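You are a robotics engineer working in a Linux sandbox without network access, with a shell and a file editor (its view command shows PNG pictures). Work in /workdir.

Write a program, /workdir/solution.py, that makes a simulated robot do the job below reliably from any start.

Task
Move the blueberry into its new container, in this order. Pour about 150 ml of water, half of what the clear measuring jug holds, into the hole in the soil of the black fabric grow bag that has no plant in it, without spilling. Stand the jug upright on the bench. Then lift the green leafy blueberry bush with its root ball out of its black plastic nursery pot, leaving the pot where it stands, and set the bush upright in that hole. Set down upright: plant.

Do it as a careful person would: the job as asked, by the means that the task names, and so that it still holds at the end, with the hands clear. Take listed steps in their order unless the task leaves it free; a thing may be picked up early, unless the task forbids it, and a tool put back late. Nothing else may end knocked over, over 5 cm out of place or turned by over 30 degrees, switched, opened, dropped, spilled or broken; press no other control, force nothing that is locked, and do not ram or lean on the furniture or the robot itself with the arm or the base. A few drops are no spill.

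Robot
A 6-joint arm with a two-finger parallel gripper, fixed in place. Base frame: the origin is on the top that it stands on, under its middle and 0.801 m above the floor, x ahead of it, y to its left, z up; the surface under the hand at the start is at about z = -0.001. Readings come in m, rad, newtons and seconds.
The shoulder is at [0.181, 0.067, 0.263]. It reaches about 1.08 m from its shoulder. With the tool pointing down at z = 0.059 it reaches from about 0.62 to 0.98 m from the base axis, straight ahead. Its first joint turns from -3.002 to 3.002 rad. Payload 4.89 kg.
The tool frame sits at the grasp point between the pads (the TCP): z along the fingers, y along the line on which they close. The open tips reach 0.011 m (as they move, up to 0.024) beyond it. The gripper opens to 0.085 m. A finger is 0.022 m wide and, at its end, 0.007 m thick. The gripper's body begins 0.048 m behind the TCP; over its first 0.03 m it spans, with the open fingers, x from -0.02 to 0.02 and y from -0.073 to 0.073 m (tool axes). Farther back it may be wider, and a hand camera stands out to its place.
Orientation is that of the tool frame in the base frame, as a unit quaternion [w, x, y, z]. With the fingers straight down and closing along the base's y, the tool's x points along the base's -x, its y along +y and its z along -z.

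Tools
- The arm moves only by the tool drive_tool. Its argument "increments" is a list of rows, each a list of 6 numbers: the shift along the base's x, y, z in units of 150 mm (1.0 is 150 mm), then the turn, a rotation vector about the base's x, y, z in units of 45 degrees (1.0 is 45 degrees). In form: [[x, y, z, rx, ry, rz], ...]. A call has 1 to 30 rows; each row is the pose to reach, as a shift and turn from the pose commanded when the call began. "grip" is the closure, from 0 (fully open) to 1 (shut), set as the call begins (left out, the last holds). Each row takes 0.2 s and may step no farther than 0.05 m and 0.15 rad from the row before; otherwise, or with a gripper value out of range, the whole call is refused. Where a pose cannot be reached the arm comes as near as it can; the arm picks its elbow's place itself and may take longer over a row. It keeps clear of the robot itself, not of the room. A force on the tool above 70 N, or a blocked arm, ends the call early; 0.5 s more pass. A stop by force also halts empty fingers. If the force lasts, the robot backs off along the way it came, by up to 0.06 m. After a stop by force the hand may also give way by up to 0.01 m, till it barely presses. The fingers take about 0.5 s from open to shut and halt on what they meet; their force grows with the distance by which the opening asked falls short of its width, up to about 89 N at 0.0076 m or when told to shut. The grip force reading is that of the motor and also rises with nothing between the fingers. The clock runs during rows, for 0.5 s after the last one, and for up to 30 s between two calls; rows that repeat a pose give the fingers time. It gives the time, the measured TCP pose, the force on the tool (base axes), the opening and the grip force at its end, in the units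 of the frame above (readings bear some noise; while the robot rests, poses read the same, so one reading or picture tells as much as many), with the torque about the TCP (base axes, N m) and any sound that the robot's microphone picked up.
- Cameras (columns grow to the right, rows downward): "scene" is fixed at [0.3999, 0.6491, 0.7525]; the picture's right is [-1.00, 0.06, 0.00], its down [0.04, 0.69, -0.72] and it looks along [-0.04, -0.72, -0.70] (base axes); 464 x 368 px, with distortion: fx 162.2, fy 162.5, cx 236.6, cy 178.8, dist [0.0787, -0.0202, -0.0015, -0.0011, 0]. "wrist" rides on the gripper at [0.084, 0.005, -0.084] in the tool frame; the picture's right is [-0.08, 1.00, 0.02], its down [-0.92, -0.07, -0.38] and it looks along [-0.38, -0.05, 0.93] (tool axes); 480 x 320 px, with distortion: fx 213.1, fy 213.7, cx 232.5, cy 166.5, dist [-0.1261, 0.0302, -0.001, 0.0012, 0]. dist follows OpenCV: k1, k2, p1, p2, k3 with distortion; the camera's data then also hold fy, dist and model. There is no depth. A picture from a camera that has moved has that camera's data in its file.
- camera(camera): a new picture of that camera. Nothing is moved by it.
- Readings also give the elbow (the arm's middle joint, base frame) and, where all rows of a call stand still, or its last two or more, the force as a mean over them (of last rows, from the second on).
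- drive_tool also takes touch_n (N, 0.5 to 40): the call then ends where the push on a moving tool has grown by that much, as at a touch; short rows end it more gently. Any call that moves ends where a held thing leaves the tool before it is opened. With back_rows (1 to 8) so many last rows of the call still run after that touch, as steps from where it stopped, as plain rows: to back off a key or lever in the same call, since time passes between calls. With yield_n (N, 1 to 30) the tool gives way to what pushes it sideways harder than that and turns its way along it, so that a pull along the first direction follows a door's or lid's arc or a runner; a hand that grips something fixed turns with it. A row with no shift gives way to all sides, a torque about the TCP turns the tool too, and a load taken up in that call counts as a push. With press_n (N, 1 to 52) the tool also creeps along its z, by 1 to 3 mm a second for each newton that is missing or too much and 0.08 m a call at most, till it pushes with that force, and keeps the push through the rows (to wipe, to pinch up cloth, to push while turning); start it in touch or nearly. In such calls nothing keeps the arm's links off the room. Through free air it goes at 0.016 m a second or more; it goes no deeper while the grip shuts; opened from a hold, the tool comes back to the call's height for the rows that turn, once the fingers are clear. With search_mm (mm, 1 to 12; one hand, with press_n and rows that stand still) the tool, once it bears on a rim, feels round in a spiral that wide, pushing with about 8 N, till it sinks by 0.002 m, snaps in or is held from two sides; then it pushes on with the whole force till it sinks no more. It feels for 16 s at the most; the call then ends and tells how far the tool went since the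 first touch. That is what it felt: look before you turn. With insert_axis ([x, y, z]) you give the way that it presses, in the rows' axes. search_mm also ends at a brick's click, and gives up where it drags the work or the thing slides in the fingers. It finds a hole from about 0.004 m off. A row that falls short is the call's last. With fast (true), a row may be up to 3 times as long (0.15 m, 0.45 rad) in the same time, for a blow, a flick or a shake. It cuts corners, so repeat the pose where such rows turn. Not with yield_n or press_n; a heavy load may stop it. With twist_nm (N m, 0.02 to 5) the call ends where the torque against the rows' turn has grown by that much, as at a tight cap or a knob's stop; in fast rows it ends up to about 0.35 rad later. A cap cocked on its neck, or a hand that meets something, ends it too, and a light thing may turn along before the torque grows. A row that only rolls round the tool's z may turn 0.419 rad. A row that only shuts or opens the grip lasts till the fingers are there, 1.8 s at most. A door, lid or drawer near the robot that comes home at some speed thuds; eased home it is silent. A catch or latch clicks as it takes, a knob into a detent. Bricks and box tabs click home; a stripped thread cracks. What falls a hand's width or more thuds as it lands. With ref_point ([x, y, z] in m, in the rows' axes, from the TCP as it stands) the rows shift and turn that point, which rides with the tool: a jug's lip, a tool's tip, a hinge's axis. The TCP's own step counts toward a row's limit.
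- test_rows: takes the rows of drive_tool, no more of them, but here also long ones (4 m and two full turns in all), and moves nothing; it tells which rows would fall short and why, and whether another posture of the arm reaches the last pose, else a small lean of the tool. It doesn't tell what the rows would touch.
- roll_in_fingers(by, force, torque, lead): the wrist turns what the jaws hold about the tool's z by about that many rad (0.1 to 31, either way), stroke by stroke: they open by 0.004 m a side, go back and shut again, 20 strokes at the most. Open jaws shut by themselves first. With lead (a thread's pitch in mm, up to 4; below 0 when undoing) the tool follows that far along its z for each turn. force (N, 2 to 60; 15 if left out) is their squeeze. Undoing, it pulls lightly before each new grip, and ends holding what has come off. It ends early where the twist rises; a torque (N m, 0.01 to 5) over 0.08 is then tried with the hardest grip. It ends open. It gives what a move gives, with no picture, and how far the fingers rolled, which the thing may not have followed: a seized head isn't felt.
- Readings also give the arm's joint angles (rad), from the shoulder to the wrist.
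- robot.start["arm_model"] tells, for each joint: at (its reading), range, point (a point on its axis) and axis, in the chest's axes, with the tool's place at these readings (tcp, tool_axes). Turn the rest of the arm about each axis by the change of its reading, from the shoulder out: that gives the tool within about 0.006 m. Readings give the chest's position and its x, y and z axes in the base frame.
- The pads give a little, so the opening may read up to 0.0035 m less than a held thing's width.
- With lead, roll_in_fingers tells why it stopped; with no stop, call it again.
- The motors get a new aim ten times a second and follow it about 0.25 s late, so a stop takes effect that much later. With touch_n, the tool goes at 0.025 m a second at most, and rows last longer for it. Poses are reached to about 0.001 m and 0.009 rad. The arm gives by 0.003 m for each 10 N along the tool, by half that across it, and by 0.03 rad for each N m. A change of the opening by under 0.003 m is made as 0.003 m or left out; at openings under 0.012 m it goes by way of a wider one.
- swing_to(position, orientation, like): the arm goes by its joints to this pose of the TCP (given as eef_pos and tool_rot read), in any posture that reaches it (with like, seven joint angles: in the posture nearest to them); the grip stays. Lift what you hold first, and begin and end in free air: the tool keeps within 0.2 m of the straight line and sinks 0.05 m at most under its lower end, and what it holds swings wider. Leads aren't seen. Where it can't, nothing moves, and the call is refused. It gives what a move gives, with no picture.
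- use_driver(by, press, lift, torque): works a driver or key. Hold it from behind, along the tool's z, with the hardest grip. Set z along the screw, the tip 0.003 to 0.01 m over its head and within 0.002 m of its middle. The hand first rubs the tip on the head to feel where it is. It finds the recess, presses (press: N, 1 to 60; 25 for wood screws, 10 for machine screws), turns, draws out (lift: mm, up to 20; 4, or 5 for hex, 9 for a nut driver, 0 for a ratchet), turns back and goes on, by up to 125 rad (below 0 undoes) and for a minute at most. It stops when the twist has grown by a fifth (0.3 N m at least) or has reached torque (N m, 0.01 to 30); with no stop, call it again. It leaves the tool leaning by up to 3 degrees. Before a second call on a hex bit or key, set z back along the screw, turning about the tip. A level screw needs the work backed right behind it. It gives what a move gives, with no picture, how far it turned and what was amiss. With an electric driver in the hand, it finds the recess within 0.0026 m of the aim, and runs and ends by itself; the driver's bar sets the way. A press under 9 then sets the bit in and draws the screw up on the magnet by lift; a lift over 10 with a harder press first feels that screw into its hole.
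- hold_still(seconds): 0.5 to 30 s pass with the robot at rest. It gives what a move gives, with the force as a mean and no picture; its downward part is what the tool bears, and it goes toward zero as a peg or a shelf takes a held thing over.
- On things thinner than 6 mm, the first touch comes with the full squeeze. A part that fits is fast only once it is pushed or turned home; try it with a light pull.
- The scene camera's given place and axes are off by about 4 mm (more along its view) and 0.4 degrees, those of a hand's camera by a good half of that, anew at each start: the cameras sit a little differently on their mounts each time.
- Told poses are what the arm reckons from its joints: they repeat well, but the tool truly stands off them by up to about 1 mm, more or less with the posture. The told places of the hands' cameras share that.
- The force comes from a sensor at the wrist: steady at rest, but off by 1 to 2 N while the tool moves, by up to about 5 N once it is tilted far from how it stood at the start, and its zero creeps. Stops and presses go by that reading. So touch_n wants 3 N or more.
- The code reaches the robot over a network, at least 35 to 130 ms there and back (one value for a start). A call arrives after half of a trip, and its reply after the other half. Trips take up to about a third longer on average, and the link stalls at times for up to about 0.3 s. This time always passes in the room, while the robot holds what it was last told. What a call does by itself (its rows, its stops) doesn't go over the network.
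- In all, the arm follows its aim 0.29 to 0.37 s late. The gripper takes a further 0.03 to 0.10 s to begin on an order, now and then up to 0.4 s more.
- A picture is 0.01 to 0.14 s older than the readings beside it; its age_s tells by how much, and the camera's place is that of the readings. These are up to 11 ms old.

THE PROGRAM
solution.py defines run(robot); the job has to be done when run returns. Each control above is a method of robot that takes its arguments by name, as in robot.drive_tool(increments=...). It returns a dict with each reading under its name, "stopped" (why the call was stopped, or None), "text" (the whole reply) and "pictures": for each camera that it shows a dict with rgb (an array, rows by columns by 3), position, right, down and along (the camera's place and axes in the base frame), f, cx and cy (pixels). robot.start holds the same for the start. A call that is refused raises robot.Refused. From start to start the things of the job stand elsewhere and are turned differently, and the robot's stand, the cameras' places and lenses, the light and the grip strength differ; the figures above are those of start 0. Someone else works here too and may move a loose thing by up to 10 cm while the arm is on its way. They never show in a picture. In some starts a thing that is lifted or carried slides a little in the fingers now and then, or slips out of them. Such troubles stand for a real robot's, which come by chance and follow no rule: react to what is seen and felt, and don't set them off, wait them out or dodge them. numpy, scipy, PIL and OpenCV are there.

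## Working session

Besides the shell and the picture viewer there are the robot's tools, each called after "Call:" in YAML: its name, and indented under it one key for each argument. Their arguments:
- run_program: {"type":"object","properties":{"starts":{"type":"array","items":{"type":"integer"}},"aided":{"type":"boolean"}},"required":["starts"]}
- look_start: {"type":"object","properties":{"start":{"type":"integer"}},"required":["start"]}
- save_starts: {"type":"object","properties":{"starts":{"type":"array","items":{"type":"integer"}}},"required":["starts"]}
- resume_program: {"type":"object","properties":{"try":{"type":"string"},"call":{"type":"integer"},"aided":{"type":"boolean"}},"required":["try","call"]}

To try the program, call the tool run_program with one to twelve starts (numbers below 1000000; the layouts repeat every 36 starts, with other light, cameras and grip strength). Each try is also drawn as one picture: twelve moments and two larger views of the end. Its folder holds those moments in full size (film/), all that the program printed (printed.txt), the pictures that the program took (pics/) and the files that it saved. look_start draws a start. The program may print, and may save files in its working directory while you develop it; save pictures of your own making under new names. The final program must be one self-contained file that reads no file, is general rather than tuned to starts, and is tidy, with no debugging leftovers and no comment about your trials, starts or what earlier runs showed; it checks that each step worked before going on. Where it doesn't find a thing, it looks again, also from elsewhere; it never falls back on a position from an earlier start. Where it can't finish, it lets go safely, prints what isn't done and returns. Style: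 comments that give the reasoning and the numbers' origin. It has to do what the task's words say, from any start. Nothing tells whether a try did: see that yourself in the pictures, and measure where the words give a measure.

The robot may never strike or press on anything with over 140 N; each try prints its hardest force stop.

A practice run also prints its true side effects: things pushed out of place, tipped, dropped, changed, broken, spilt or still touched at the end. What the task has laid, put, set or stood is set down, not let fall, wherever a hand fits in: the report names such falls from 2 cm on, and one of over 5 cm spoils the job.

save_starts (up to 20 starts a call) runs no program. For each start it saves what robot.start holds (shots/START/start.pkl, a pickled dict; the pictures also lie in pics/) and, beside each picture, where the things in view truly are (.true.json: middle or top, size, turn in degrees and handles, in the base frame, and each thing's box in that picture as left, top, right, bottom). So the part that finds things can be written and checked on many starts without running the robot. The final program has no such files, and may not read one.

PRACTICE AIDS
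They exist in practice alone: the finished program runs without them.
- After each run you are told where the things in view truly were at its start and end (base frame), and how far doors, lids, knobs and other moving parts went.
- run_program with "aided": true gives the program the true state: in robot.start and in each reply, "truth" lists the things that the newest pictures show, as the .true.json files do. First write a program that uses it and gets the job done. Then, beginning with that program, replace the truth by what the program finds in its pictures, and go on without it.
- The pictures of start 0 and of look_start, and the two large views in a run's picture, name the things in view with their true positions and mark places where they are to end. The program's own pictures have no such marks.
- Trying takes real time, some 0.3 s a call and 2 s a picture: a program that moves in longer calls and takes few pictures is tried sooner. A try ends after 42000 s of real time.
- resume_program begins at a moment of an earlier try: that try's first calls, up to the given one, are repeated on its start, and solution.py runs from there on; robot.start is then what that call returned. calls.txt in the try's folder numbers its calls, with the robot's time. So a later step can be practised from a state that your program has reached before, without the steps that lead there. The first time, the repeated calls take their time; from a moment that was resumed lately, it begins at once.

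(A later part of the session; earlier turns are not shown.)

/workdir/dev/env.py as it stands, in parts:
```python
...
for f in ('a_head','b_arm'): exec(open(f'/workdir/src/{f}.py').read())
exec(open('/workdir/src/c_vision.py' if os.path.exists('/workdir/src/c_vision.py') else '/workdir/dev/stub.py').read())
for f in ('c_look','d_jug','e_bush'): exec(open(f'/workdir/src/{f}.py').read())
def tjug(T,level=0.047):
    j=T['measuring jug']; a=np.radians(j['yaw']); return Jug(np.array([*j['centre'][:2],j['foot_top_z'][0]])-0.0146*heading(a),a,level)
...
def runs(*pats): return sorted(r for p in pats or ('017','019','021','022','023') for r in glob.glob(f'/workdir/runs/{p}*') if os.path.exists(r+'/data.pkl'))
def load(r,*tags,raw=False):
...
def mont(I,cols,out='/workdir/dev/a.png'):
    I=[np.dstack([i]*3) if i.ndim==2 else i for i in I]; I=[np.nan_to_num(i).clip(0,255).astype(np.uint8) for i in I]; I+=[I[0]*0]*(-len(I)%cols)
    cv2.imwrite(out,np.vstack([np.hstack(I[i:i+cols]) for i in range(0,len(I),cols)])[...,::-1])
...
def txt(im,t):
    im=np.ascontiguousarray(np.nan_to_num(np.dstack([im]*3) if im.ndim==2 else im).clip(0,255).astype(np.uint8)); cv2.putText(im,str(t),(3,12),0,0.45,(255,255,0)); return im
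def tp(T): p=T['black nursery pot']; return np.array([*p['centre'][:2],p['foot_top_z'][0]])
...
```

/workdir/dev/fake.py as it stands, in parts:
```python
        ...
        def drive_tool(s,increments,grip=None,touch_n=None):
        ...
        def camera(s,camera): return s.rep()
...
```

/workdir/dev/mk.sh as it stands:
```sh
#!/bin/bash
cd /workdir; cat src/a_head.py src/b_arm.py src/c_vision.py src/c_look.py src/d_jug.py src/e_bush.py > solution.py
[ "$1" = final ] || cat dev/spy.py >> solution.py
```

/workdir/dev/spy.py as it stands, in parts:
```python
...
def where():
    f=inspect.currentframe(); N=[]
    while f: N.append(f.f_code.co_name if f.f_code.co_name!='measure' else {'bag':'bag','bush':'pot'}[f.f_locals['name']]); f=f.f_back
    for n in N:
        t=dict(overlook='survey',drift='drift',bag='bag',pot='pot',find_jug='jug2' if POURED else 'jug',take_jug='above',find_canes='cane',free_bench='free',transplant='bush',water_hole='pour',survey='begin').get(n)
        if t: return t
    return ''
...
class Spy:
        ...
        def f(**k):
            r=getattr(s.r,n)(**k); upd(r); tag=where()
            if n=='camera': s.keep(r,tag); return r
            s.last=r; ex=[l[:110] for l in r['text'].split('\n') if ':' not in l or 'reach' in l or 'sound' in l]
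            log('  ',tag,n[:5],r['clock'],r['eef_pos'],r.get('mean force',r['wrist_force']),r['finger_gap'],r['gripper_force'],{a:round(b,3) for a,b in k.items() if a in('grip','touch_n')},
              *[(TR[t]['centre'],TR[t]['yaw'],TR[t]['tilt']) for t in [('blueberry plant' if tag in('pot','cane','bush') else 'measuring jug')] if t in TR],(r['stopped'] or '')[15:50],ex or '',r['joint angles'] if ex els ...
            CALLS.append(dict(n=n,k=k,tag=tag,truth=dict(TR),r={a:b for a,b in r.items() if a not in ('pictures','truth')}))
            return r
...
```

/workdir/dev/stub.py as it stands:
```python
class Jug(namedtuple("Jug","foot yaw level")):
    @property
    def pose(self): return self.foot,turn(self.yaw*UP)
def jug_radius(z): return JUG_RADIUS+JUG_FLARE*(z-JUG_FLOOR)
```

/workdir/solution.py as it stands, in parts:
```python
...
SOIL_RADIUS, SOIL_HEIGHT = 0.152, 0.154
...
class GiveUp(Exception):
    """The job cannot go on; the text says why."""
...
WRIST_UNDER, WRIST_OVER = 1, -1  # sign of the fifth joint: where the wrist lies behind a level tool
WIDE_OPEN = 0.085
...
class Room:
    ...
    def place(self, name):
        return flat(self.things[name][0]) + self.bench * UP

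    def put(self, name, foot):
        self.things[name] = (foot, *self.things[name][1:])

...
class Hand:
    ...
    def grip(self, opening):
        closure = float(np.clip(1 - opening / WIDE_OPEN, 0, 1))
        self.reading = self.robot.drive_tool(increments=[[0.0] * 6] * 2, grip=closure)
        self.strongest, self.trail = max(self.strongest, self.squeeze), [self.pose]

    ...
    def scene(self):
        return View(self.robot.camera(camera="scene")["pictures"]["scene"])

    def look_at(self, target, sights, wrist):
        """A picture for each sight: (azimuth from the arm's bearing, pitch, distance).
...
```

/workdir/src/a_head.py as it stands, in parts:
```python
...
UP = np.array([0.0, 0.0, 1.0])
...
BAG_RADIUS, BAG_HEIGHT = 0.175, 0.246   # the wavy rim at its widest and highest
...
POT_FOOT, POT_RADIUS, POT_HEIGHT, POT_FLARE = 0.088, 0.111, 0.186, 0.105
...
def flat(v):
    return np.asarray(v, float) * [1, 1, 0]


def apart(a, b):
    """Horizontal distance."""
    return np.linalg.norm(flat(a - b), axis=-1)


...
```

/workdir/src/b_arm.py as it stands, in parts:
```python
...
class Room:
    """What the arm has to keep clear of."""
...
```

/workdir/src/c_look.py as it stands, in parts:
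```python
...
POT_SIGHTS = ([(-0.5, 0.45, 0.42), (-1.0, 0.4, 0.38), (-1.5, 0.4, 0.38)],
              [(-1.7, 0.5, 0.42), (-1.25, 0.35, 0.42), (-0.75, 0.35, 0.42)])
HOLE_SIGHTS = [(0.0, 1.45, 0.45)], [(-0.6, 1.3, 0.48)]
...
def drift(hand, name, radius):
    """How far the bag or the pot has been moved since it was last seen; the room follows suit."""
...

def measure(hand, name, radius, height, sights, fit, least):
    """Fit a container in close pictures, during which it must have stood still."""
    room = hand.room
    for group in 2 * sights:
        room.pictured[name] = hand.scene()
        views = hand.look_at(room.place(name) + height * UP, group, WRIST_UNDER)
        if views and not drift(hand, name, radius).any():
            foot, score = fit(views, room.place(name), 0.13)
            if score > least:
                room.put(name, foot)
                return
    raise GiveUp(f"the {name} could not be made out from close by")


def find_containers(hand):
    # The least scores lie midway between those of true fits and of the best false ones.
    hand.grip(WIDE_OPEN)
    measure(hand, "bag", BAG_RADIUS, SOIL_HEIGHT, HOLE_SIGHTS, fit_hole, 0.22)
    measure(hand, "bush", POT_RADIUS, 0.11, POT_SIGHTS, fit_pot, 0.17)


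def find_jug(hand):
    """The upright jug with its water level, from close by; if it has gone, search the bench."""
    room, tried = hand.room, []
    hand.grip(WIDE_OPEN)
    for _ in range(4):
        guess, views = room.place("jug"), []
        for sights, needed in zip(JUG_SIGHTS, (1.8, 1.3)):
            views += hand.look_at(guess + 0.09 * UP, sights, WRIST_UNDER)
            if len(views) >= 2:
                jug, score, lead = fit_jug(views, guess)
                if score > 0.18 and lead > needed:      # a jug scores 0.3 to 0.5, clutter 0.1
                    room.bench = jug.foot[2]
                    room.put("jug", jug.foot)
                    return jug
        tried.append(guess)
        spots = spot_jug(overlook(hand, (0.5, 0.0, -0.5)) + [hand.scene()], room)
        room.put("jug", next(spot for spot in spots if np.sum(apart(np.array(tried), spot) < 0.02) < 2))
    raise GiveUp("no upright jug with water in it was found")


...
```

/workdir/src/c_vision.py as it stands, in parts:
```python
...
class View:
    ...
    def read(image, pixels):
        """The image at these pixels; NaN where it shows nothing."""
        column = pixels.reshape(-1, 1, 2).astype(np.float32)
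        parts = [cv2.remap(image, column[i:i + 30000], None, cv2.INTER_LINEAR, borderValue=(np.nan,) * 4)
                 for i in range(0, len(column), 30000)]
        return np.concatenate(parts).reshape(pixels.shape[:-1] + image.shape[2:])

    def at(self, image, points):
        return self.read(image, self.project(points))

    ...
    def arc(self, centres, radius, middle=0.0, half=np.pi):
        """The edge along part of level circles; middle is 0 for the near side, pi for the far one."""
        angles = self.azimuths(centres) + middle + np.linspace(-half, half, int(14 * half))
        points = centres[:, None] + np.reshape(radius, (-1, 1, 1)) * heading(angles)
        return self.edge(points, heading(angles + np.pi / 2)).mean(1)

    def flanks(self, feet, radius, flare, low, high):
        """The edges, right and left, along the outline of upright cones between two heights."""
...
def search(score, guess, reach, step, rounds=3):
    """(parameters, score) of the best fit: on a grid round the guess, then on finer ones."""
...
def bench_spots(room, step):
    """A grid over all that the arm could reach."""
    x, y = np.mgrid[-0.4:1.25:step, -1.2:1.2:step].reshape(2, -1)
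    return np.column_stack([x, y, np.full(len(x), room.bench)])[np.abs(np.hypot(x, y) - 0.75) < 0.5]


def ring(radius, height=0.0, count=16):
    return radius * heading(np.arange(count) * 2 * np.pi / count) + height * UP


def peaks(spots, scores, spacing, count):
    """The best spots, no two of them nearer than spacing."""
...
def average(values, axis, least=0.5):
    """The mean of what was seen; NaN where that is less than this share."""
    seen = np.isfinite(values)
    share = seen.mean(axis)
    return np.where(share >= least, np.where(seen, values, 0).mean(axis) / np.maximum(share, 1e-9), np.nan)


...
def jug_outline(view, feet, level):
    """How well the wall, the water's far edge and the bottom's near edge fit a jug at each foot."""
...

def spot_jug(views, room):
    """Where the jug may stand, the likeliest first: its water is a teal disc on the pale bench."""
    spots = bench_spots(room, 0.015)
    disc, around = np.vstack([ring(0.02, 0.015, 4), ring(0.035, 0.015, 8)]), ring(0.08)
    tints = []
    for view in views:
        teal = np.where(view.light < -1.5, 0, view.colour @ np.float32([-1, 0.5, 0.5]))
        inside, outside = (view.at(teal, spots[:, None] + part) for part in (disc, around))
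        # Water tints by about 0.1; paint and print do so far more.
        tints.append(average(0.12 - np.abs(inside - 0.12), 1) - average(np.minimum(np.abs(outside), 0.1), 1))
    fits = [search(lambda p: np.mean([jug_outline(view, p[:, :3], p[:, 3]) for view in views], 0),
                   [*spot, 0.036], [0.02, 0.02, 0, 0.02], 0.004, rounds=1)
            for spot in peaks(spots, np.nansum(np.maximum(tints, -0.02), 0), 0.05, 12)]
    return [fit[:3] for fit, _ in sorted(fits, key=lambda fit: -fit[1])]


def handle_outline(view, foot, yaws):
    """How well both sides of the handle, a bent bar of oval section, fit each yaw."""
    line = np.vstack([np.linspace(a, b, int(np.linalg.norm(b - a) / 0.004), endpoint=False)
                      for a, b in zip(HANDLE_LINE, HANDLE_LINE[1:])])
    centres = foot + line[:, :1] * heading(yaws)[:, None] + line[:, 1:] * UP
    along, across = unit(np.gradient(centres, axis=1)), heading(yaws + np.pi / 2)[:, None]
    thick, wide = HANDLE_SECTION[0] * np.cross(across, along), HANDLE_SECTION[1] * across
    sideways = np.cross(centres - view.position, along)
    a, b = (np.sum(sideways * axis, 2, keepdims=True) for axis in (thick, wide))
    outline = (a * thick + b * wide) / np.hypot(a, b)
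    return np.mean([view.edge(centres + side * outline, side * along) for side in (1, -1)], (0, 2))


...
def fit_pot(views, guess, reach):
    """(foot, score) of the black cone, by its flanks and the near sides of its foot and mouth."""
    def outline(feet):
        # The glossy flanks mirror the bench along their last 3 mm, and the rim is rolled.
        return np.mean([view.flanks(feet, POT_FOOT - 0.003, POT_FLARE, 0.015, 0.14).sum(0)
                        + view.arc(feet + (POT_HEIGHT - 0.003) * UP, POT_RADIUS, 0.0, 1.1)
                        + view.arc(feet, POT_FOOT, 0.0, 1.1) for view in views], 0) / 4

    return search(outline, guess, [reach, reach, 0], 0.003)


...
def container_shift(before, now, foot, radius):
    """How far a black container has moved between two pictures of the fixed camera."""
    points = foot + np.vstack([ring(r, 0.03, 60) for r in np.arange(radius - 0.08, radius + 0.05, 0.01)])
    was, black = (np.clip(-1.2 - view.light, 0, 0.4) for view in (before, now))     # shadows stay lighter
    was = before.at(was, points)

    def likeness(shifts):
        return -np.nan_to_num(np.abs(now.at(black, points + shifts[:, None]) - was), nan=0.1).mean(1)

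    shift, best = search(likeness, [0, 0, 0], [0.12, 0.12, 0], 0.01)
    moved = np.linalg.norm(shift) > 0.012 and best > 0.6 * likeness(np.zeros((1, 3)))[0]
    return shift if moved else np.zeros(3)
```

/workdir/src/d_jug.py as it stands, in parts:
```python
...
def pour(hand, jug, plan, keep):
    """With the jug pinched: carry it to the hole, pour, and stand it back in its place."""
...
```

View /workdir/dev/a.png

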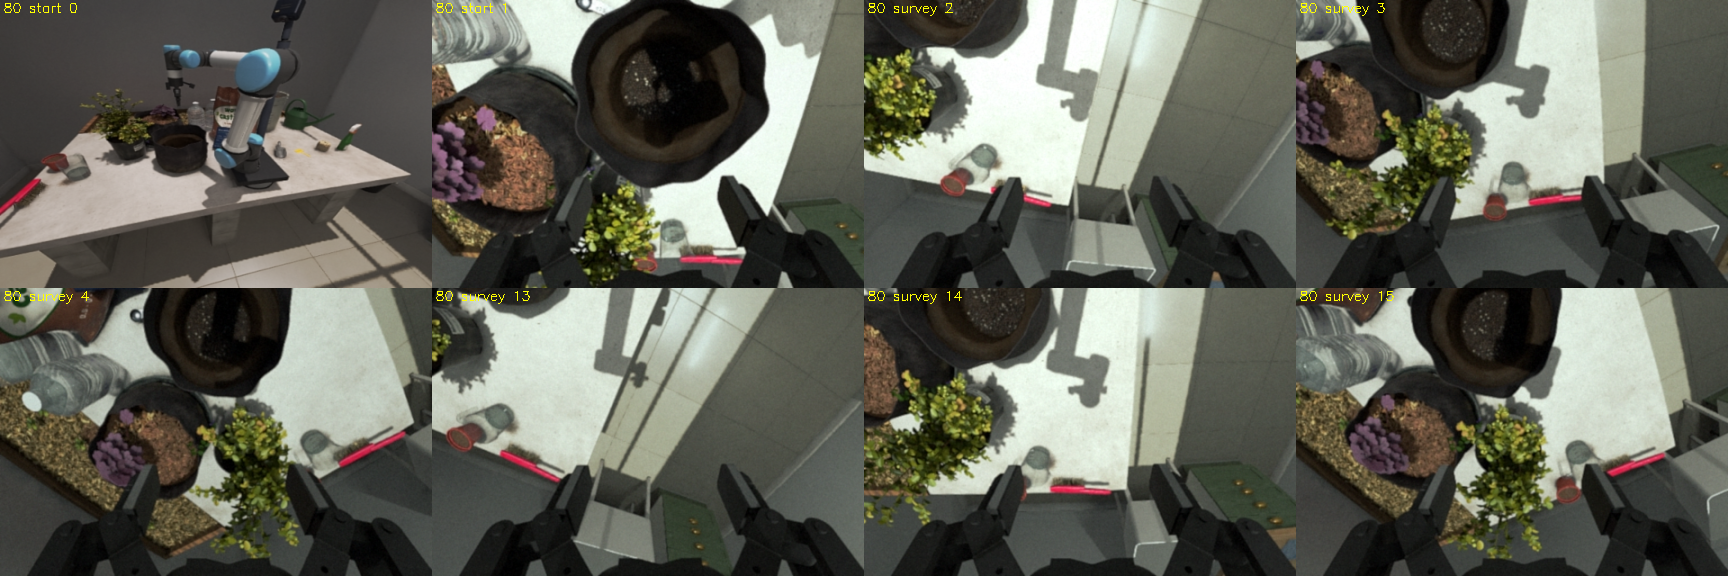

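```bash
cd /workdir && cat > dev/t31.py <<'E'
exec(open('/workdir/dev/env.py').read())
room=Room()
def rank(P,t): return next((i for i,p in enumerate(P) if apart(p,t.foot)<0.025),-1)
for r in runs():
    views=load(r,'start','survey',raw=True)[:5]; t=tjug(views[-1].T)
    spots = bench_spots(room, 0.015)
    disc, around = np.vstack([ring(0.02, 0.015, 4), ring(0.035, 0.015, 8)]), ring(0.08)
    tints = []; sh=[]
    for view in views:
        teal = np.where(view.light < -1.5, 0, view.colour @ np.float32([-1, 0.5, 0.5]))
        inside, outside = (view.at(teal, spots[:, None] + part) for part in (disc, around))
        tints.append(average(0.12 - np.abs(inside - 0.12), 1) - average(np.minimum(np.abs(outside), 0.1), 1))
        inside, outside = (view.at(view.light, spots[:, None] + part) for part in (disc, around))
        sh.append(average(np.clip(outside+0.6,0,0.5),1)-average(np.clip(np.abs(inside+0.75)-0.25,0,0.5),1)*1.0)
    A=np.nansum(np.maximum(tints, -0.02), 0); B=np.nansum(np.maximum(sh,-0.1),0)
    t0=time.time(); fine=bench_spots(room,0.008); O=np.mean([jug_outline(v,fine,0.036) for v in views],0); P=peaks(fine,O,0.05,12); t0=time.time()-t0
    fits=[search(lambda p: np.mean([jug_outline(view, p[:, :3], p[:, 3]) for view in views], 0),[*spot, 0.036], [0.008, 0.008, 0, 0.02], 0.004, rounds=1) for spot in P]; fits.sort(key=lambda f:-f[1])
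    print(r[-11:],rank(peaks(spots,A,0.05,30),t),rank(peaks(spots,B,0.05,30),t),rank(peaks(spots,A+0.2*B,0.05,30),t),'|',rank(P,t),rank([f[0][:3] for f in fits],t),np.array([f[1] for f in fits[:3]]),round(t0,1),np.array([np.nanmean(v.at(v.light,t.foot+disc)) for v in views]).round(1))
E
time python dev/t31.py
```

```text
/017_start0 -1 0 -1 | 0 0 [0.299 0.137 0.135] 2.9 [-0.4 -0.4 -0.3 -0.4]
017_start10 0 0 0 | 0 0 [0.425 0.143 0.133] 2.6 [-0.5 -0.4  nan -0.3]
/017_start3 0 0 0 | 0 0 [0.485 0.219 0.148] 2.7 [-0.7 -0.6 -0.6 -0.5]
019_start37 -1 0 -1 | 0 0 [0.447 0.185 0.148] 2.6 [-0.5 -0.5 -0.3 -0.4]
019_start38 0 0 0 | 0 0 [0.497 0.194 0.135] 2.7 [-0.5 -0.3 -0.3 -0.4]
019_start40 0 0 0 | 0 0 [0.359 0.113 0.105] 2.7 [-0.6 -0.7 -0.4 -0.5]
019_start41 5 0 0 | 0 0 [0.43  0.184 0.139] 2.7 [-0.5 -0.4 -0.3 -0.3]
019_start42 0 0 0 | 0 0 [0.265 0.117 0.112] 2.6 [-0.7 -1.3 -0.6 -0.5]
019_start43 -1 -1 -1 | 0 0 [0.437 0.128 0.127] 2.6 [-0.6 -0.6 -0.5 -0.5]
019_start44 0 -1 0 | 0 0 [0.306 0.139 0.114] 2.5 [-0.7 -0.7 -0.7 -0.7]
019_start45 0 0 0 | 0 0 [0.417 0.162 0.132] 2.5 [-0.6 -0.7 -0.4 -0.4]
019_start46 0 0 0 | 0 0 [0.38  0.149 0.121] 2.5 [-0.5 -0.4  nan -0.4]
019_start47 0 0 0 | 0 0 [0.395 0.142 0.138] 2.5 [-0.5 -0.4 -0.5 -0.4]
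019_start48 0 0 0 | 0 0 [0.423 0.16  0.141] 2.6 [-0.6 -0.8 -0.5 -0.5]
019_start49 -1 0 1 | 0 0 [0.383 0.141 0.116] 2.6 [-0.4 -1.3 -0.2 -0.3]
021_start42 0 0 0 | 0 0 [0.255 0.115 0.114] 2.6 [-0.7 -1.3 -0.6 -0.5]
021_start50 -1 0 0 | 0 0 [0.389 0.146 0.113] 2.6 [-0.4 -1.6 -0.4 -0.4]
021_start51 0 0 0 | 0 0 [0.414 0.204 0.136] 2.6 [-0.6 -0.5 -0.5 -0.5]
021_start52 0 -1 0 | 0 0 [0.469 0.165 0.154] 2.8 [-0.4 -0.4 -0.3 -0.4]
021_start53 0 0 0 | 0 0 [0.387 0.164 0.134] 2.8 [-0.4 -1.3 -0.4 -0.3]
021_start54 -1 -1 -1 | 0 0 [0.411 0.223 0.114] 2.8 [-0.7 -0.9 -0.6 -0.6]
021_start55 0 0 0 | 0 0 [0.393 0.215 0.132] 2.7 [-0.6 -0.3 -0.4 -0.4]
021_start56 0 0 0 | 0 0 [0.42  0.144 0.136] 2.6 [-0.4 -0.6 -0.3 -0.3]
021_start57 1 0 0 | 0 0 [0.462 0.266 0.179] 2.5 [-0.6 -0.4 -0.3 -0.4]
021_start58 0 0 0 | 0 0 [0.387 0.14  0.106] 2.7 [-0.5 -0.6 -0.4 -0.5]
021_start59 0 1 0 | 0 0 [0.404 0.164 0.128] 2.5 [-0.4 -1.9 -0.4 -0.4]
021_start60 0 3 0 | 0 0 [0.318 0.131 0.129] 2.6 [-0.5 -1.1 -0.3 -0.3]
022_start61 0 0 0 | 0 0 [0.435 0.21  0.129] 3.2 [-0.6 -0.7 -0.5 -0.5 -0.5]
022_start70 0 0 -1 | 0 0 [0.375 0.231 0.125] 3.2 [-0.5 -0.3 -0.5 -0.3 -0.4]
023_start62 0 0 0 | 0 0 [0.353 0.2   0.126] 3.3 [-0.5 -0.5 -0.2 -0.4 -0.4]
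023_start63 0 0 0 | 0 0 [0.399 0.201 0.167] 3.2 [-0.4 -0.3 -0.3 -0.3 -0.3]
023_start64 0 0 0 | 0 0 [0.477 0.139 0.119] 3.3 [-0.6 -0.5 -0.7 -0.5 -0.6]
023_start65 -1 -1 -1 | 0 0 [0.387 0.181 0.117] 3.3 [-0.4 -2.  -0.3 -0.3 -0.3]
023_start66 0 0 0 | 0 0 [0.469 0.21  0.128] 3.2 [-0.6 -0.5 -0.4 -0.5 -0.5]
023_start67 0 -1 0 | 0 0 [0.317 0.114 0.11 ] 3.2 [-0.4 -2.2 -0.8 -0.3 -0.4]
023_start68 6 -1 0 | 0 0 [0.356 0.209 0.161] 3.2 [-0.6 -2.  -0.4 -0.4 -0.5]
023_start69 -1 -1 -1 | 0 0 [0.397 0.169 0.109] 3.3 [-0.1 -0.2 -0.5 -0.4 -0.4]
023_start70 0 0 0 | 0 0 [0.392 0.23  0.122] 3.2 [-0.5 -0.3 -0.5 -0.3 -0.4]
023_start71 0 0 0 | 0 0 [0.327 0.178 0.147] 3.3 [-0.5 -1.4 -0.4 -0.4 -0.5]
023_start75 0 0 0 | 0 0 [0.45  0.171 0.123] 3.4 [-0.5 -0.4 -0.3 -0.4 -0.5]
023_start80 -1 0 0 | 0 0 [0.428 0.153 0.122] 3.4 [-0.8 -0.6 -0.6 -0.7 -0.7]
real	2m22.215s
user	2m12.659s
sys	0m9.122s
```

```bash
cd /workdir && python - <<'E'
s=open('src/c_vision.py').read()
a=s.index('def spot_jug'); b=s.index('def handle_outline')
s=s[:a]+'''def spot_jug(views, room):
    """Where the jug may stand, the likeliest first, be it before or after the pour."""
    spots = bench_spots(room, 0.008)
    scores = [np.mean([jug_outline(view, spots, level) for view in views], 0) for level in (0.021, 0.038)]
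    return peaks(spots, np.max(scores, 0), 0.05, 6)


'''+s[b:]
open('src/c_vision.py','w').write(s)
E
cat > dev/t32.py <<'E'
exec(open('/workdir/dev/env.py').read())
V=load('runs/023_start70','ref','drift','bag'); print([v.tag for v in V])
mont([txt(cv2.resize(v.rgb,(464,368)),v.tag) for v in V[-11:-3]],4)
E
python dev/t32.py
```

```text
['ref', 'bag', 'drift', 'ref', 'drift', 'drift', 'ref', 'bag', 'drift', 'ref', 'bag', 'drift', 'ref', 'bag', 'drift', 'ref', 'bag', 'drift']
```

View /workdir/dev/a.png

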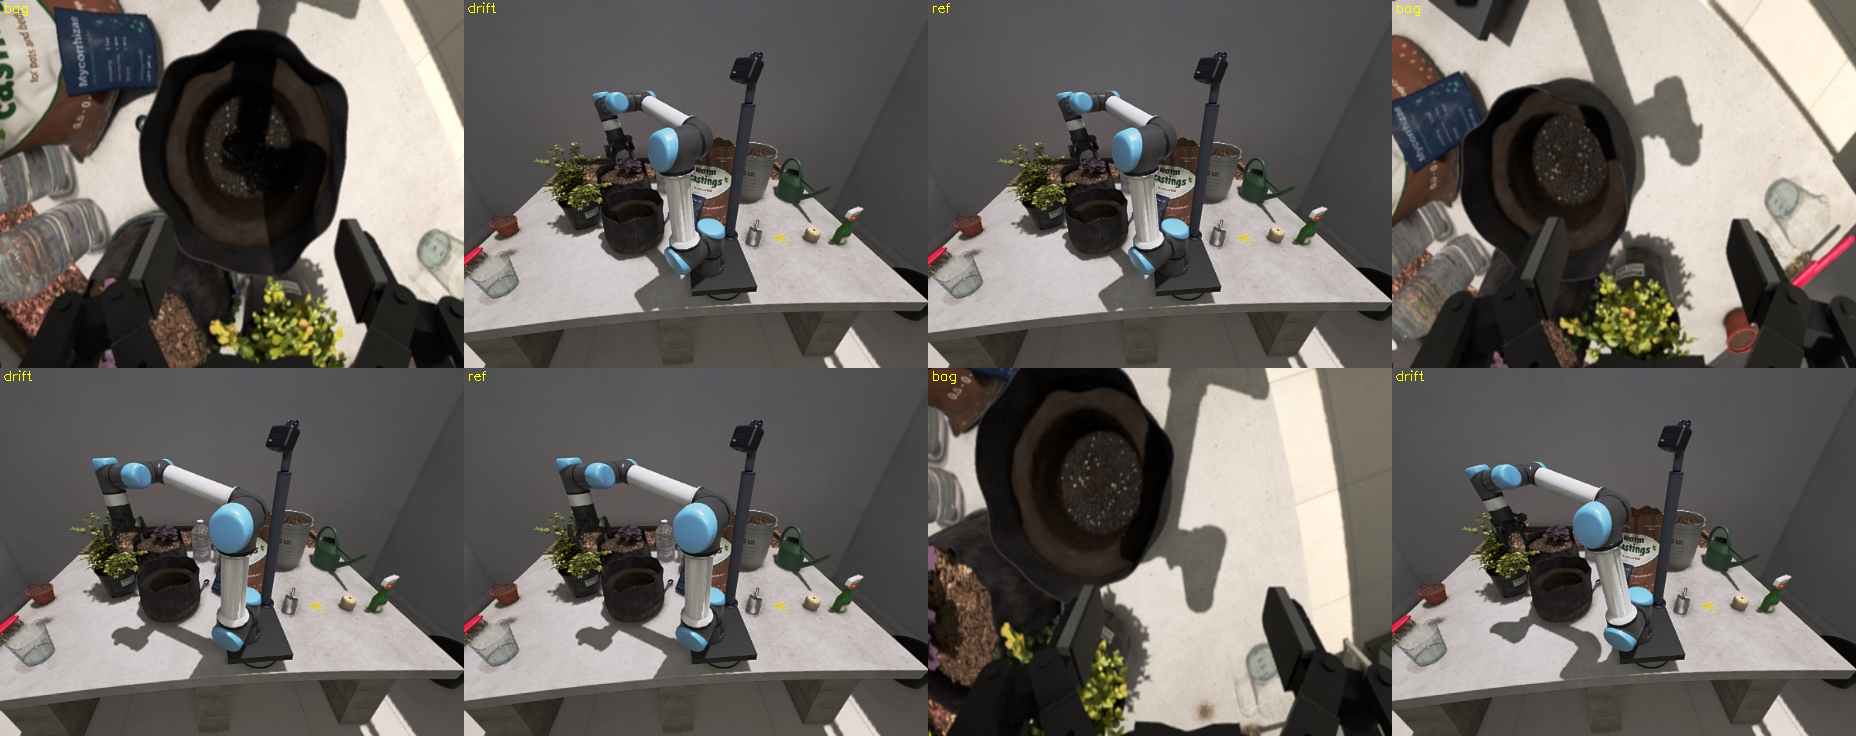

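```bash
cd /workdir && cat > dev/t32.py <<'E'
exec(open('/workdir/dev/env.py').read())
def cs(before, now, foot, radius):
    points = foot + np.vstack([ring(r, 0.03, 60) for r in np.arange(radius - 0.08, radius + 0.05, 0.01)])
    was, black = (np.clip(-1.2 - view.light, 0, 0.4) for view in (before, now))
    was = before.at(was, points)
    def likeness(shifts):
        return -np.nan_to_num(np.abs(now.at(black, points + shifts[:, None]) - was), nan=0.1).mean(1)
    shift, best = search(likeness, [0, 0, 0], [0.12, 0.12, 0], 0.01)
    return shift,best,likeness(np.zeros((1, 3)))[0]
I=[]; prev=None
for r in runs('023'):
    V=load(r,'ref','drift'); refs=[i for i,v in enumerate(V) if v.tag=='ref']
    if len(refs)<4: continue
    b=V[refs[2]+1]; bag=flat(b.T['open grow bag']['centre']); pot=flat(tp(b.T))
    o=[]
    for v in V[refs[2]:]:
        if v is b: continue
        o.append('%2d/%2d/%2d'%tuple(np.abs([np.linalg.norm((x:=cs(b,v,bag,BAG_RADIUS))[0]),x[1],x[2]])*1000))
    print(r[-2:],'bag',*o)
    print(r[-2:],'pot',*['%2d/%2d/%2d'%tuple(np.abs([np.linalg.norm((x:=cs(b,v,pot,POT_RADIUS))[0]),x[1],x[2]])*1000) for v in V[refs[2]:] if v is not b])
    if r[-2:] in('70','68','64'): I+=[txt(v.rgb[60:330,20:330],r[-2:]+v.tag) for v in [V[refs[2]-1],V[refs[2]],b,V[refs[3]+1],V[-2],V[-1]]]
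mont(I,6)
E
python dev/t32.py
```

```text
63 bag  3/76/76  0/ 5/ 5 15/117/118  1/39/39  1/36/36  2/35/36 46/42/49
63 pot  1/48/49  0/ 7/ 7  2/79/81  0/12/12  0/17/17  0/16/16 10/34/52
64 bag  1/46/47  0/20/20 47/120/131  1/28/28  1/26/26  2/26/27  2/32/33
64 pot 159/129/167  0/16/16  1/84/84  0/17/17  0/19/19  0/21/21 11/48/64
65 bag  0/15/15  0/ 2/ 2  8/132/135  0/13/13  0/ 9/ 9  1/ 8/ 9  1/ 9/ 9
65 pot  1/37/38  0/ 3/ 3  1/30/30  0/ 4/ 4  0/ 5/ 5  0/ 5/ 5  2/45/46
66 bag 154/157/174  0/12/12 151/153/179  1/32/32  2/29/29  1/33/33  1/26/27
66 pot  5/91/95  0/10/10 177/161/190  0/17/17  0/23/23  0/23/23  7/39/55
67 bag 35/80/83  0/ 2/ 2  9/146/148  0/10/10  1/ 8/ 8  1/ 8/ 8  1/ 8/ 8
67 pot  1/50/50  0/ 4/ 4  1/38/38  0/ 5/ 5  0/ 7/ 7  0/ 7/ 7  7/51/57
68 bag  2/10/11  0/ 2/ 2  1/10/11  0/12/12  1/ 7/ 7  1/ 7/ 8  1/ 7/ 7
68 pot  2/31/31  0/ 6/ 6  1/34/34  0/ 9/ 9  0/12/12  0/11/11  8/47/58
69 bag  0/33/33  0/ 8/ 8  0/32/32 179/127/140 194/122/141 152/152/211  0/105/105  0/10/10  0/ 9/ 9  0/34/34  1/100/101  2/98/101 135/144/180 190/154/193
69 pot  0/ 4/ 4  0/ 4/ 4  0/ 6/ 6  0/ 5/ 5  0/ 9/ 9  1/36/36 27/58/76 27/59/76 27/58/76 27/58/78 27/59/76 27/64/81 31/79/91 137/71/97
70 bag 138/125/176  0/ 1/ 1  1/16/17  1/17/17  1/14/15  1/14/15  1/16/16
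70 pot 167/186/240  0/ 2/ 2  0/ 6/ 6  0/ 6/ 6  0/ 7/ 7  0/ 8/ 8  0/ 6/ 6
71 bag  1/58/59  0/ 3/ 3 140/158/191  0/21/21  1/17/17  1/14/14  1/13/13
71 pot 93/110/133  0/ 4/ 4  1/37/38  0/ 5/ 5  0/10/10  0/ 9/ 9 10/61/80
75 bag 143/201/241  0/ 3/ 3  4/151/153  0/ 8/ 8  1/ 7/ 7  1/ 8/ 9  0/ 9/ 9
75 pot  6/46/50  0/ 6/ 6  0/16/16  0/ 6/ 6  0/ 8/ 8  0/ 9/ 9  9/60/71
```

View /workdir/dev/a.png

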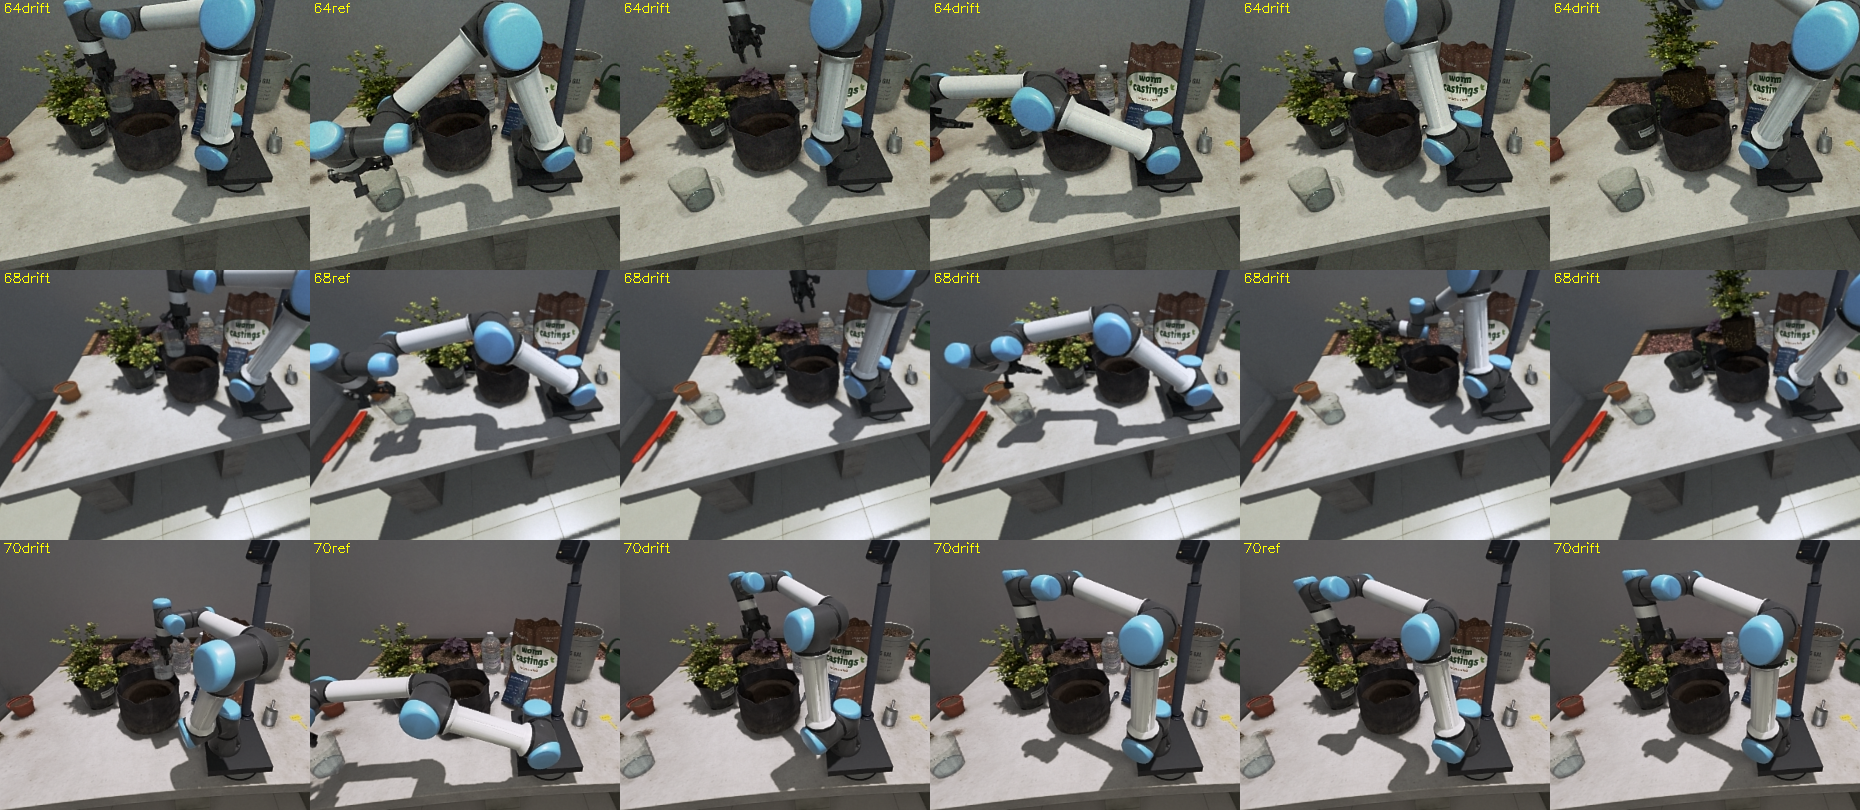

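```bash
cd /workdir && cat > dev/t33.py <<'E'
exec(open('/workdir/dev/env.py').read())
def fp(views, guess, reach, dz):
    def outline(feet):
        return np.mean([view.flanks(feet, POT_FOOT - 0.003, POT_FLARE, 0.015, 0.14).sum(0)
                        + view.arc(feet + (POT_HEIGHT - 0.003) * UP, POT_RADIUS, 0.0, 1.1)
                        + view.arc(feet, POT_FOOT, 0.0, 1.1) for view in views], 0) / 4
    return search(outline, guess, [reach, reach, dz], [0.003,0.003,0.006])
for r in runs('022','023'):
    o=[]
    for raw,k in ((True,0),(False,0),(False,3)):
        V=load(r,'pot',raw=raw)[k:k+3]
        if len(V)<3: continue
        t=tp(V[-1].T); g=flat(t)+[0.02,0.01,t[2]*(k>0)]
        for dz in (0,0.006):
            f,s=fp(V,g,0.06,dz); o.append('%3d %3d %3d %.2f |'%(*((f-t)*1000),s))
    print(r[-2:],*o)
E
time python dev/t33.py
```

```text
61   2   0   3 0.32 |   2   0   3 0.32 |   0   0   3 0.31 |   0   0   1 0.35 |   0  -1   0 0.33 |   0   0   1 0.36 |
70   4  21   4 0.20 |   1   2  -3 0.38 |   2  19   4 0.19 |   0   1  -2 0.38 |
62  -9  13   8 0.20 |   2   0   0 0.34 | -12  14   8 0.18 |   0   0   0 0.35 |
63   5   3   8 0.22 |   5   1   1 0.35 |   2  -2   8 0.20 |   0   1   0 0.35 |   0   1   0 0.37 |   0   1   0 0.37 |
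64   2  -2   9 0.23 |   0   0   0 0.37 |   2  -1   9 0.22 |   1  -1   0 0.41 |   0   0   0 0.39 |   0   0   0 0.41 |
65   0  -1   0 0.37 |   0  -2   0 0.37 |   0   0   0 0.37 |   0  -1   0 0.37 |   0  -1   0 0.39 |   0  -1   0 0.39 |
66   2   2   2 0.35 |   2   0   0 0.37 |   2   5   2 0.27 |   2   2  -1 0.37 |   2   4   0 0.34 |   2   3   0 0.35 |
67   0  -2   1 0.37 |   0  -1   1 0.38 |   1  -1   1 0.36 |   1  -1   1 0.37 |   1  -2   0 0.34 |   1   0   2 0.38 |
68   1  19   5 0.20 |  -1   0  -1 0.37 |   0   3   5 0.21 |   0   0   0 0.38 |   0   0   0 0.40 |   0   0   0 0.40 |
69  -1   1   4 0.26 |  -1  -1   0 0.34 |   1   0   4 0.22 |   0   0   0 0.35 |   0   1   0 0.37 |   0   1   0 0.37 |
70   4  20   4 0.21 |   1   2  -3 0.38 |   2  19   4 0.20 |   0   1  -2 0.39 |
71  -1   3   5 0.26 |  -1   1   0 0.37 |   0   4   5 0.24 |   0   1   0 0.37 |   0   2   0 0.38 |   0   1   0 0.38 |
75  -7  16   5 0.22 |  -1   0  -1 0.39 |   0   0   5 0.22 |  -1   0  -1 0.39 |  -1   1   0 0.37 |  -1   0   0 0.38 |
80   0  -1   9 0.20 |  -1   0   0 0.38 |   0  -1   9 0.20 |  -1  -1   0 0.39 |
real	0m11.382s
user	0m11.333s
sys	0m0.244s
```

```bash
cd /workdir && python - <<'E'
def sub(f,a,b):
    s=open(f).read(); assert s.count(a)==1,(f,a); open(f,'w').write(s.replace(a,b))
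sub('src/c_vision.py',"return search(outline, guess, [reach, reach, 0], 0.003)","return search(outline, guess, [reach, reach, 0.006], [0.003, 0.003, 0.006])")
sub('src/c_vision.py','''    moved = np.linalg.norm(shift) > 0.012 and best > 0.6 * likeness(np.zeros((1, 3)))[0]
''','''    # Where the arm merely hides it, no shift gives a good match.
    moved = np.linalg.norm(shift) > 0.012 and best > max(0.6 * likeness(np.zeros((1, 3)))[0], -0.1)
''')
s=open('src/c_look.py').read()
a=s.index('def measure'); b=s.index('def find_jug')
s=s[:a]+'''def find_containers(hand):
    """Measure bag and pot from close by; after a poor fit, again from elsewhere."""
    def measured(name, fit, views, least):
        foot, score = fit(views, room.place(name), 0.13) if views else (None, 0)
        if score > least:
            room.put(name, foot)
        return score > least

    room = hand.room
    hand.grip(WIDE_OPEN)
    for hole_sights, pot_sights in zip(2 * HOLE_SIGHTS, 2 * POT_SIGHTS):
        above = hand.look_at(room.place("bag") + SOIL_HEIGHT * UP, hole_sights, WRIST_UNDER)
        room.pictured = dict.fromkeys(("bag", "bush"), hand.scene())    # here the arm hides neither
        beside = hand.look_at(room.place("bush") + 0.11 * UP, pot_sights, WRIST_UNDER)
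        # The least scores lie midway between those of true fits and of the best false ones.
        if all([not drift(hand, "bush", POT_RADIUS).any(),
                measured("bag", fit_hole, above, 0.13), measured("bush", fit_pot, beside, 0.24)]):
            return
    raise GiveUp("the bag and the pot could not both be made out from close by")


'''+s[b:]
open('src/c_look.py','w').write(s)
sub('dev/spy.py',"N.append(f.f_code.co_name if f.f_code.co_name!='measure' else {'bag':'bag','bush':'pot'}[f.f_locals['name']])","N.append('bag' if f.f_locals.get('sights') in HOLE_SIGHTS else 'pot' if f.f_locals.get('sights') in POT_SIGHTS else f.f_code.co_name)")
sub('dev/spy.py',"bag='bag',","bag='bag',find_containers='ref',")
E
cat src/*.py > /dev/null; dev/mk.sh final; cat >> solution.py <<'E'
def run(robot):
    def show(t,r):
        j=[x for x in (r.get('truth') or []) if x['name']=='measuring jug']
        print(t,r['eef_pos'],r['wrist_force'],r['finger_gap'],r['gripper_force'],[(x['centre'],x['yaw'],x['tilt']) for x in j])
    I=[robot.camera(camera='wrist')['pictures']['wrist']['rgb']]
    show('open',robot.drive_tool(increments=[[0.0]*6]*2,grip=0.529)); I.append(robot.camera(camera='wrist')['pictures']['wrist']['rgb'])
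    show('up',robot.drive_tool(increments=[[0,0,0.05,0,0,0]]*3)); I.append(robot.camera(camera='wrist')['pictures']['wrist']['rgb'])
    show('down',robot.drive_tool(increments=[[0,0,-0.05,0,0,0]]*3))
    for k in range(4): show('down',robot.drive_tool(increments=[[0,0,-0.02,0,0,0]]*3))
    I.append(robot.camera(camera='wrist')['pictures']['wrist']['rgb'])
    for k in range(4): show('up',robot.drive_tool(increments=[[0,0,0.05,0,0,0]]*3))
    cv2.imwrite('stuck.png',np.vstack([np.hstack(I[:2]),np.hstack(I[2:])])[...,::-1])
E
```

```text
(no output)
```

Call:
resume_program:
  try: "023_start62"
  call: 71
  aided: true

```text
start 62: the program ran to its end; ended at 146 s after 15 calls; force stops 0; side effects: the hand isn't clear of measuring jug; picture: runs/024_start62/film.png
truly, at the start (base frame, m): measuring jug middle [0.717, 0.023, 0.064], turned 18.0 degrees; open grow bag middle [0.346, -0.287, 0.069], turned -180.0 degrees; potting bench top [0.115, -0.372, -0.008], turned -180.0 degrees; blueberry plant middle [0.677, -0.46, 0.252], turned -180.0 degrees; planting hole top [0.346, -0.286, 0.032], turned -180.0 degrees; grow bag rim middle [0.345, -0.287, 0.185]; black nursery pot middle [0.688, -0.443, 0.085], turned -128.0 degrees
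truly, at the end (base frame, m): measuring jug middle [0.708, 0.043, 0.064], turned 28.0 degrees; open grow bag middle [0.346, -0.286, 0.069], turned -179.0 degrees; potting bench top [0.115, -0.372, -0.008], turned -180.0 degrees; blueberry plant middle [0.677, -0.46, 0.252], turned -180.0 degrees; hand brush middle [1.104, -0.069, 0.031], turned -94.0 degrees; black nursery pot middle [0.688, -0.443, 0.085], turned -128.0 degrees
open [0.7185, -0.0361, 0.1311] [0.1, 0.0, -2.0] 0.0401 0.1 [([0.709, 0.042, 0.065], 29.0, 1)]
up [0.7188, -0.0359, 0.1372] [1.2, 0.0, -2.9] 0.0401 0.1 [([0.71, 0.036, 0.068], 29.0, 6)]
down [0.7193, -0.0354, 0.1303] [-0.3, -0.9, -0.5] 0.0401 0.0 [([0.709, 0.043, 0.065], 29.0, 1)]
down [0.7185, -0.0355, 0.1276] [-0.1, 0.1, 0.3] 0.0401 0.1 [([0.708, 0.043, 0.064], 28.0, 0)]
down [0.7188, -0.0354, 0.1243] [0.2, 0.9, -0.4] 0.0401 0.1 [([0.708, 0.043, 0.064], 28.0, 0)]
down [0.7183, -0.0356, 0.1212] [-0.1, -0.2, 0.2] 0.0401 0.1 [([0.708, 0.043, 0.064], 28.0, 0)]
down [0.7186, -0.0356, 0.1184] [0.3, 0.5, 0.0] 0.0401 0.1 [([0.708, 0.043, 0.064], 28.0, 0)]
up [0.7184, -0.0353, 0.1263] [0.8, 0.9, -0.4] 0.0401 0.1 [([0.708, 0.043, 0.064], 28.0, 0)]
up [0.7184, -0.0354, 0.1333] [-0.4, 0.1, -0.3] 0.0401 0.0 [([0.708, 0.043, 0.064], 28.0, 0)]
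up [0.7188, -0.0355, 0.1411] [-0.1, -0.1, -0.9] 0.0401 0.1 [([0.708, 0.043, 0.064], 28.0, 0)]
up [0.7187, -0.0355, 0.1484] [0.4, 0.1, -0.4] 0.0401 0.1 [([0.708, 0.043, 0.064], 28.0, 0)]
```

View /workdir/runs/024_start62/stuck.png

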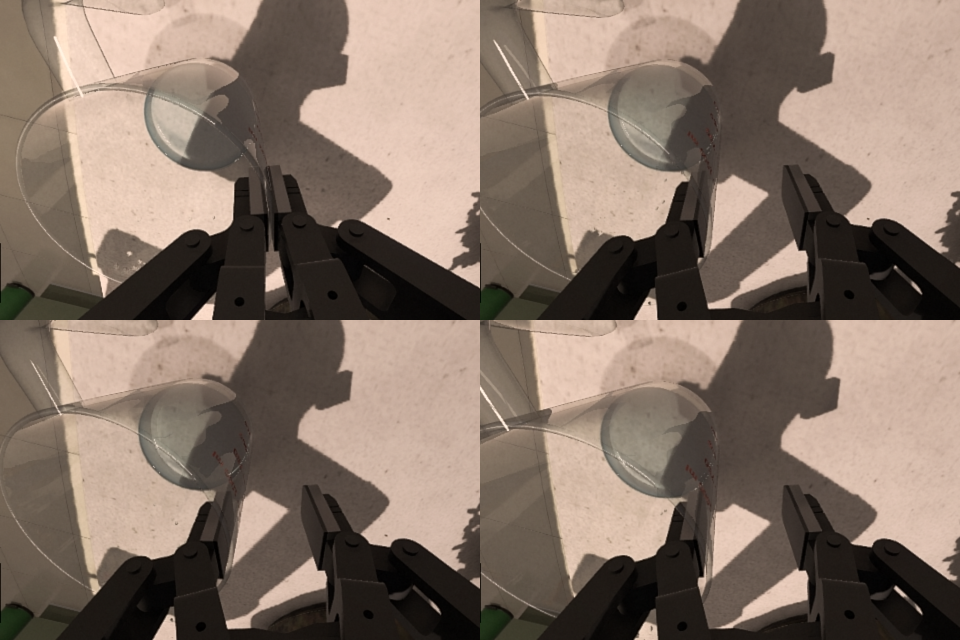

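```bash
cd /workdir && tail -5 solution.py | cut -c1-120; grep -n "def find_containers" -A24 src/c_look.py; for r in runs/022_start61 runs/023*; do python - $r <<'E'
import pickle,sys,numpy as np
C=pickle.load(open(sys.argv[1]+'/calls.pkl','rb'))
o=[]
for c in C:
    r=c['r']
    if c['tag'] in('pour','above') and r['finger_gap']<0.01:
        j=c['truth']['measuring jug']
        if j['tilt']<8: o.append('%d/%d'%(1000*(r['eef_pos'][2]-j['centre'][2]+0.072),1e4*r['finger_gap']))
        elif o[-1]!='T': o.append('T')
        f=r['gripper_force']
print(sys.argv[1][-2:],f if o else '',*[x for i,x in enumerate(o) if i==0 or x!=o[i-1]])
E
done
```

```text
    show('down',robot.drive_tool(increments=[[0,0,-0.05,0,0,0]]*3))
    for k in range(4): show('down',robot.drive_tool(increments=[[0,0,-0.02,0,0,0]]*3))
    I.append(robot.camera(camera='wrist')['pictures']['wrist']['rgb'])
    for k in range(4): show('up',robot.drive_tool(increments=[[0,0,0.05,0,0,0]]*3))
    cv2.imwrite('stuck.png',np.vstack([np.hstack(I[:2]),np.hstack(I[2:])])[...,::-1])
49:def find_containers(hand):
50-    """Measure bag and pot from close by; after a poor fit, again from elsewhere."""
51-    def measured(name, fit, views, least):
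52-        foot, score = fit(views, room.place(name), 0.13) if views else (None, 0)
53-        if score > least:
54-            room.put(name, foot)
55-        return score > least
56-
57-    room = hand.room
58-    hand.grip(WIDE_OPEN)
59-    for hole_sights, pot_sights in zip(2 * HOLE_SIGHTS, 2 * POT_SIGHTS):
60-        above = hand.look_at(room.place("bag") + SOIL_HEIGHT * UP, hole_sights, WRIST_UNDER)
61-        room.pictured = dict.fromkeys(("bag", "bush"), hand.scene())    # here the arm hides neither
62-        beside = hand.look_at(room.place("bush") + 0.11 * UP, pot_sights, WRIST_UNDER)
63-        # The least scores lie midway between those of true fits and of the best false ones.
64-        if all([not drift(hand, "bush", POT_RADIUS).any(),
65-                measured("bag", fit_hole, above, 0.13), measured("bush", fit_pot, beside, 0.24)]):
66-            return
67-    raise GiveUp("the bag and the pot could not both be made out from close by")
68-
69-
70-def find_jug(hand):
71-    """The upright jug with its water level, from close by; if it has gone, search the bench."""
72-    room, tried = hand.room, []
73-    hand.grip(WIDE_OPEN)
61 90.0 111/53 110/53 T 111/53
62 71.7 109/51 107/51 111/36 121/32 T 123/28 139/28 138/28 139/28
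63 75.9 107/50 117/50 120/43 T 120/43 120/32 129/32
64 44.7 112/53 115/36 T 121/31 123/31 122/31 111/53 111/47 112/41 118/31 T 118/31 117/31 118/31
65 51.7 108/52 109/52 108/52 T 108/52
66 59.3 109/53 121/53 123/37 T 122/37
67 32.4 110/51 123/47 122/47 T 122/47 123/47 124/37
68 60.9 111/53 115/47 T 115/43 115/36 116/36 115/36
69 64.9 107/52 108/52 T 107/52 108/52 107/52
70 24.5 109/43 110/43 109/43 108/51 113/47 115/35 T 114/35 114/31 117/31
71 29.4 110/52 T 110/52
75 51.4 107/41 108/41 107/41 107/52 T 107/52
80 
```

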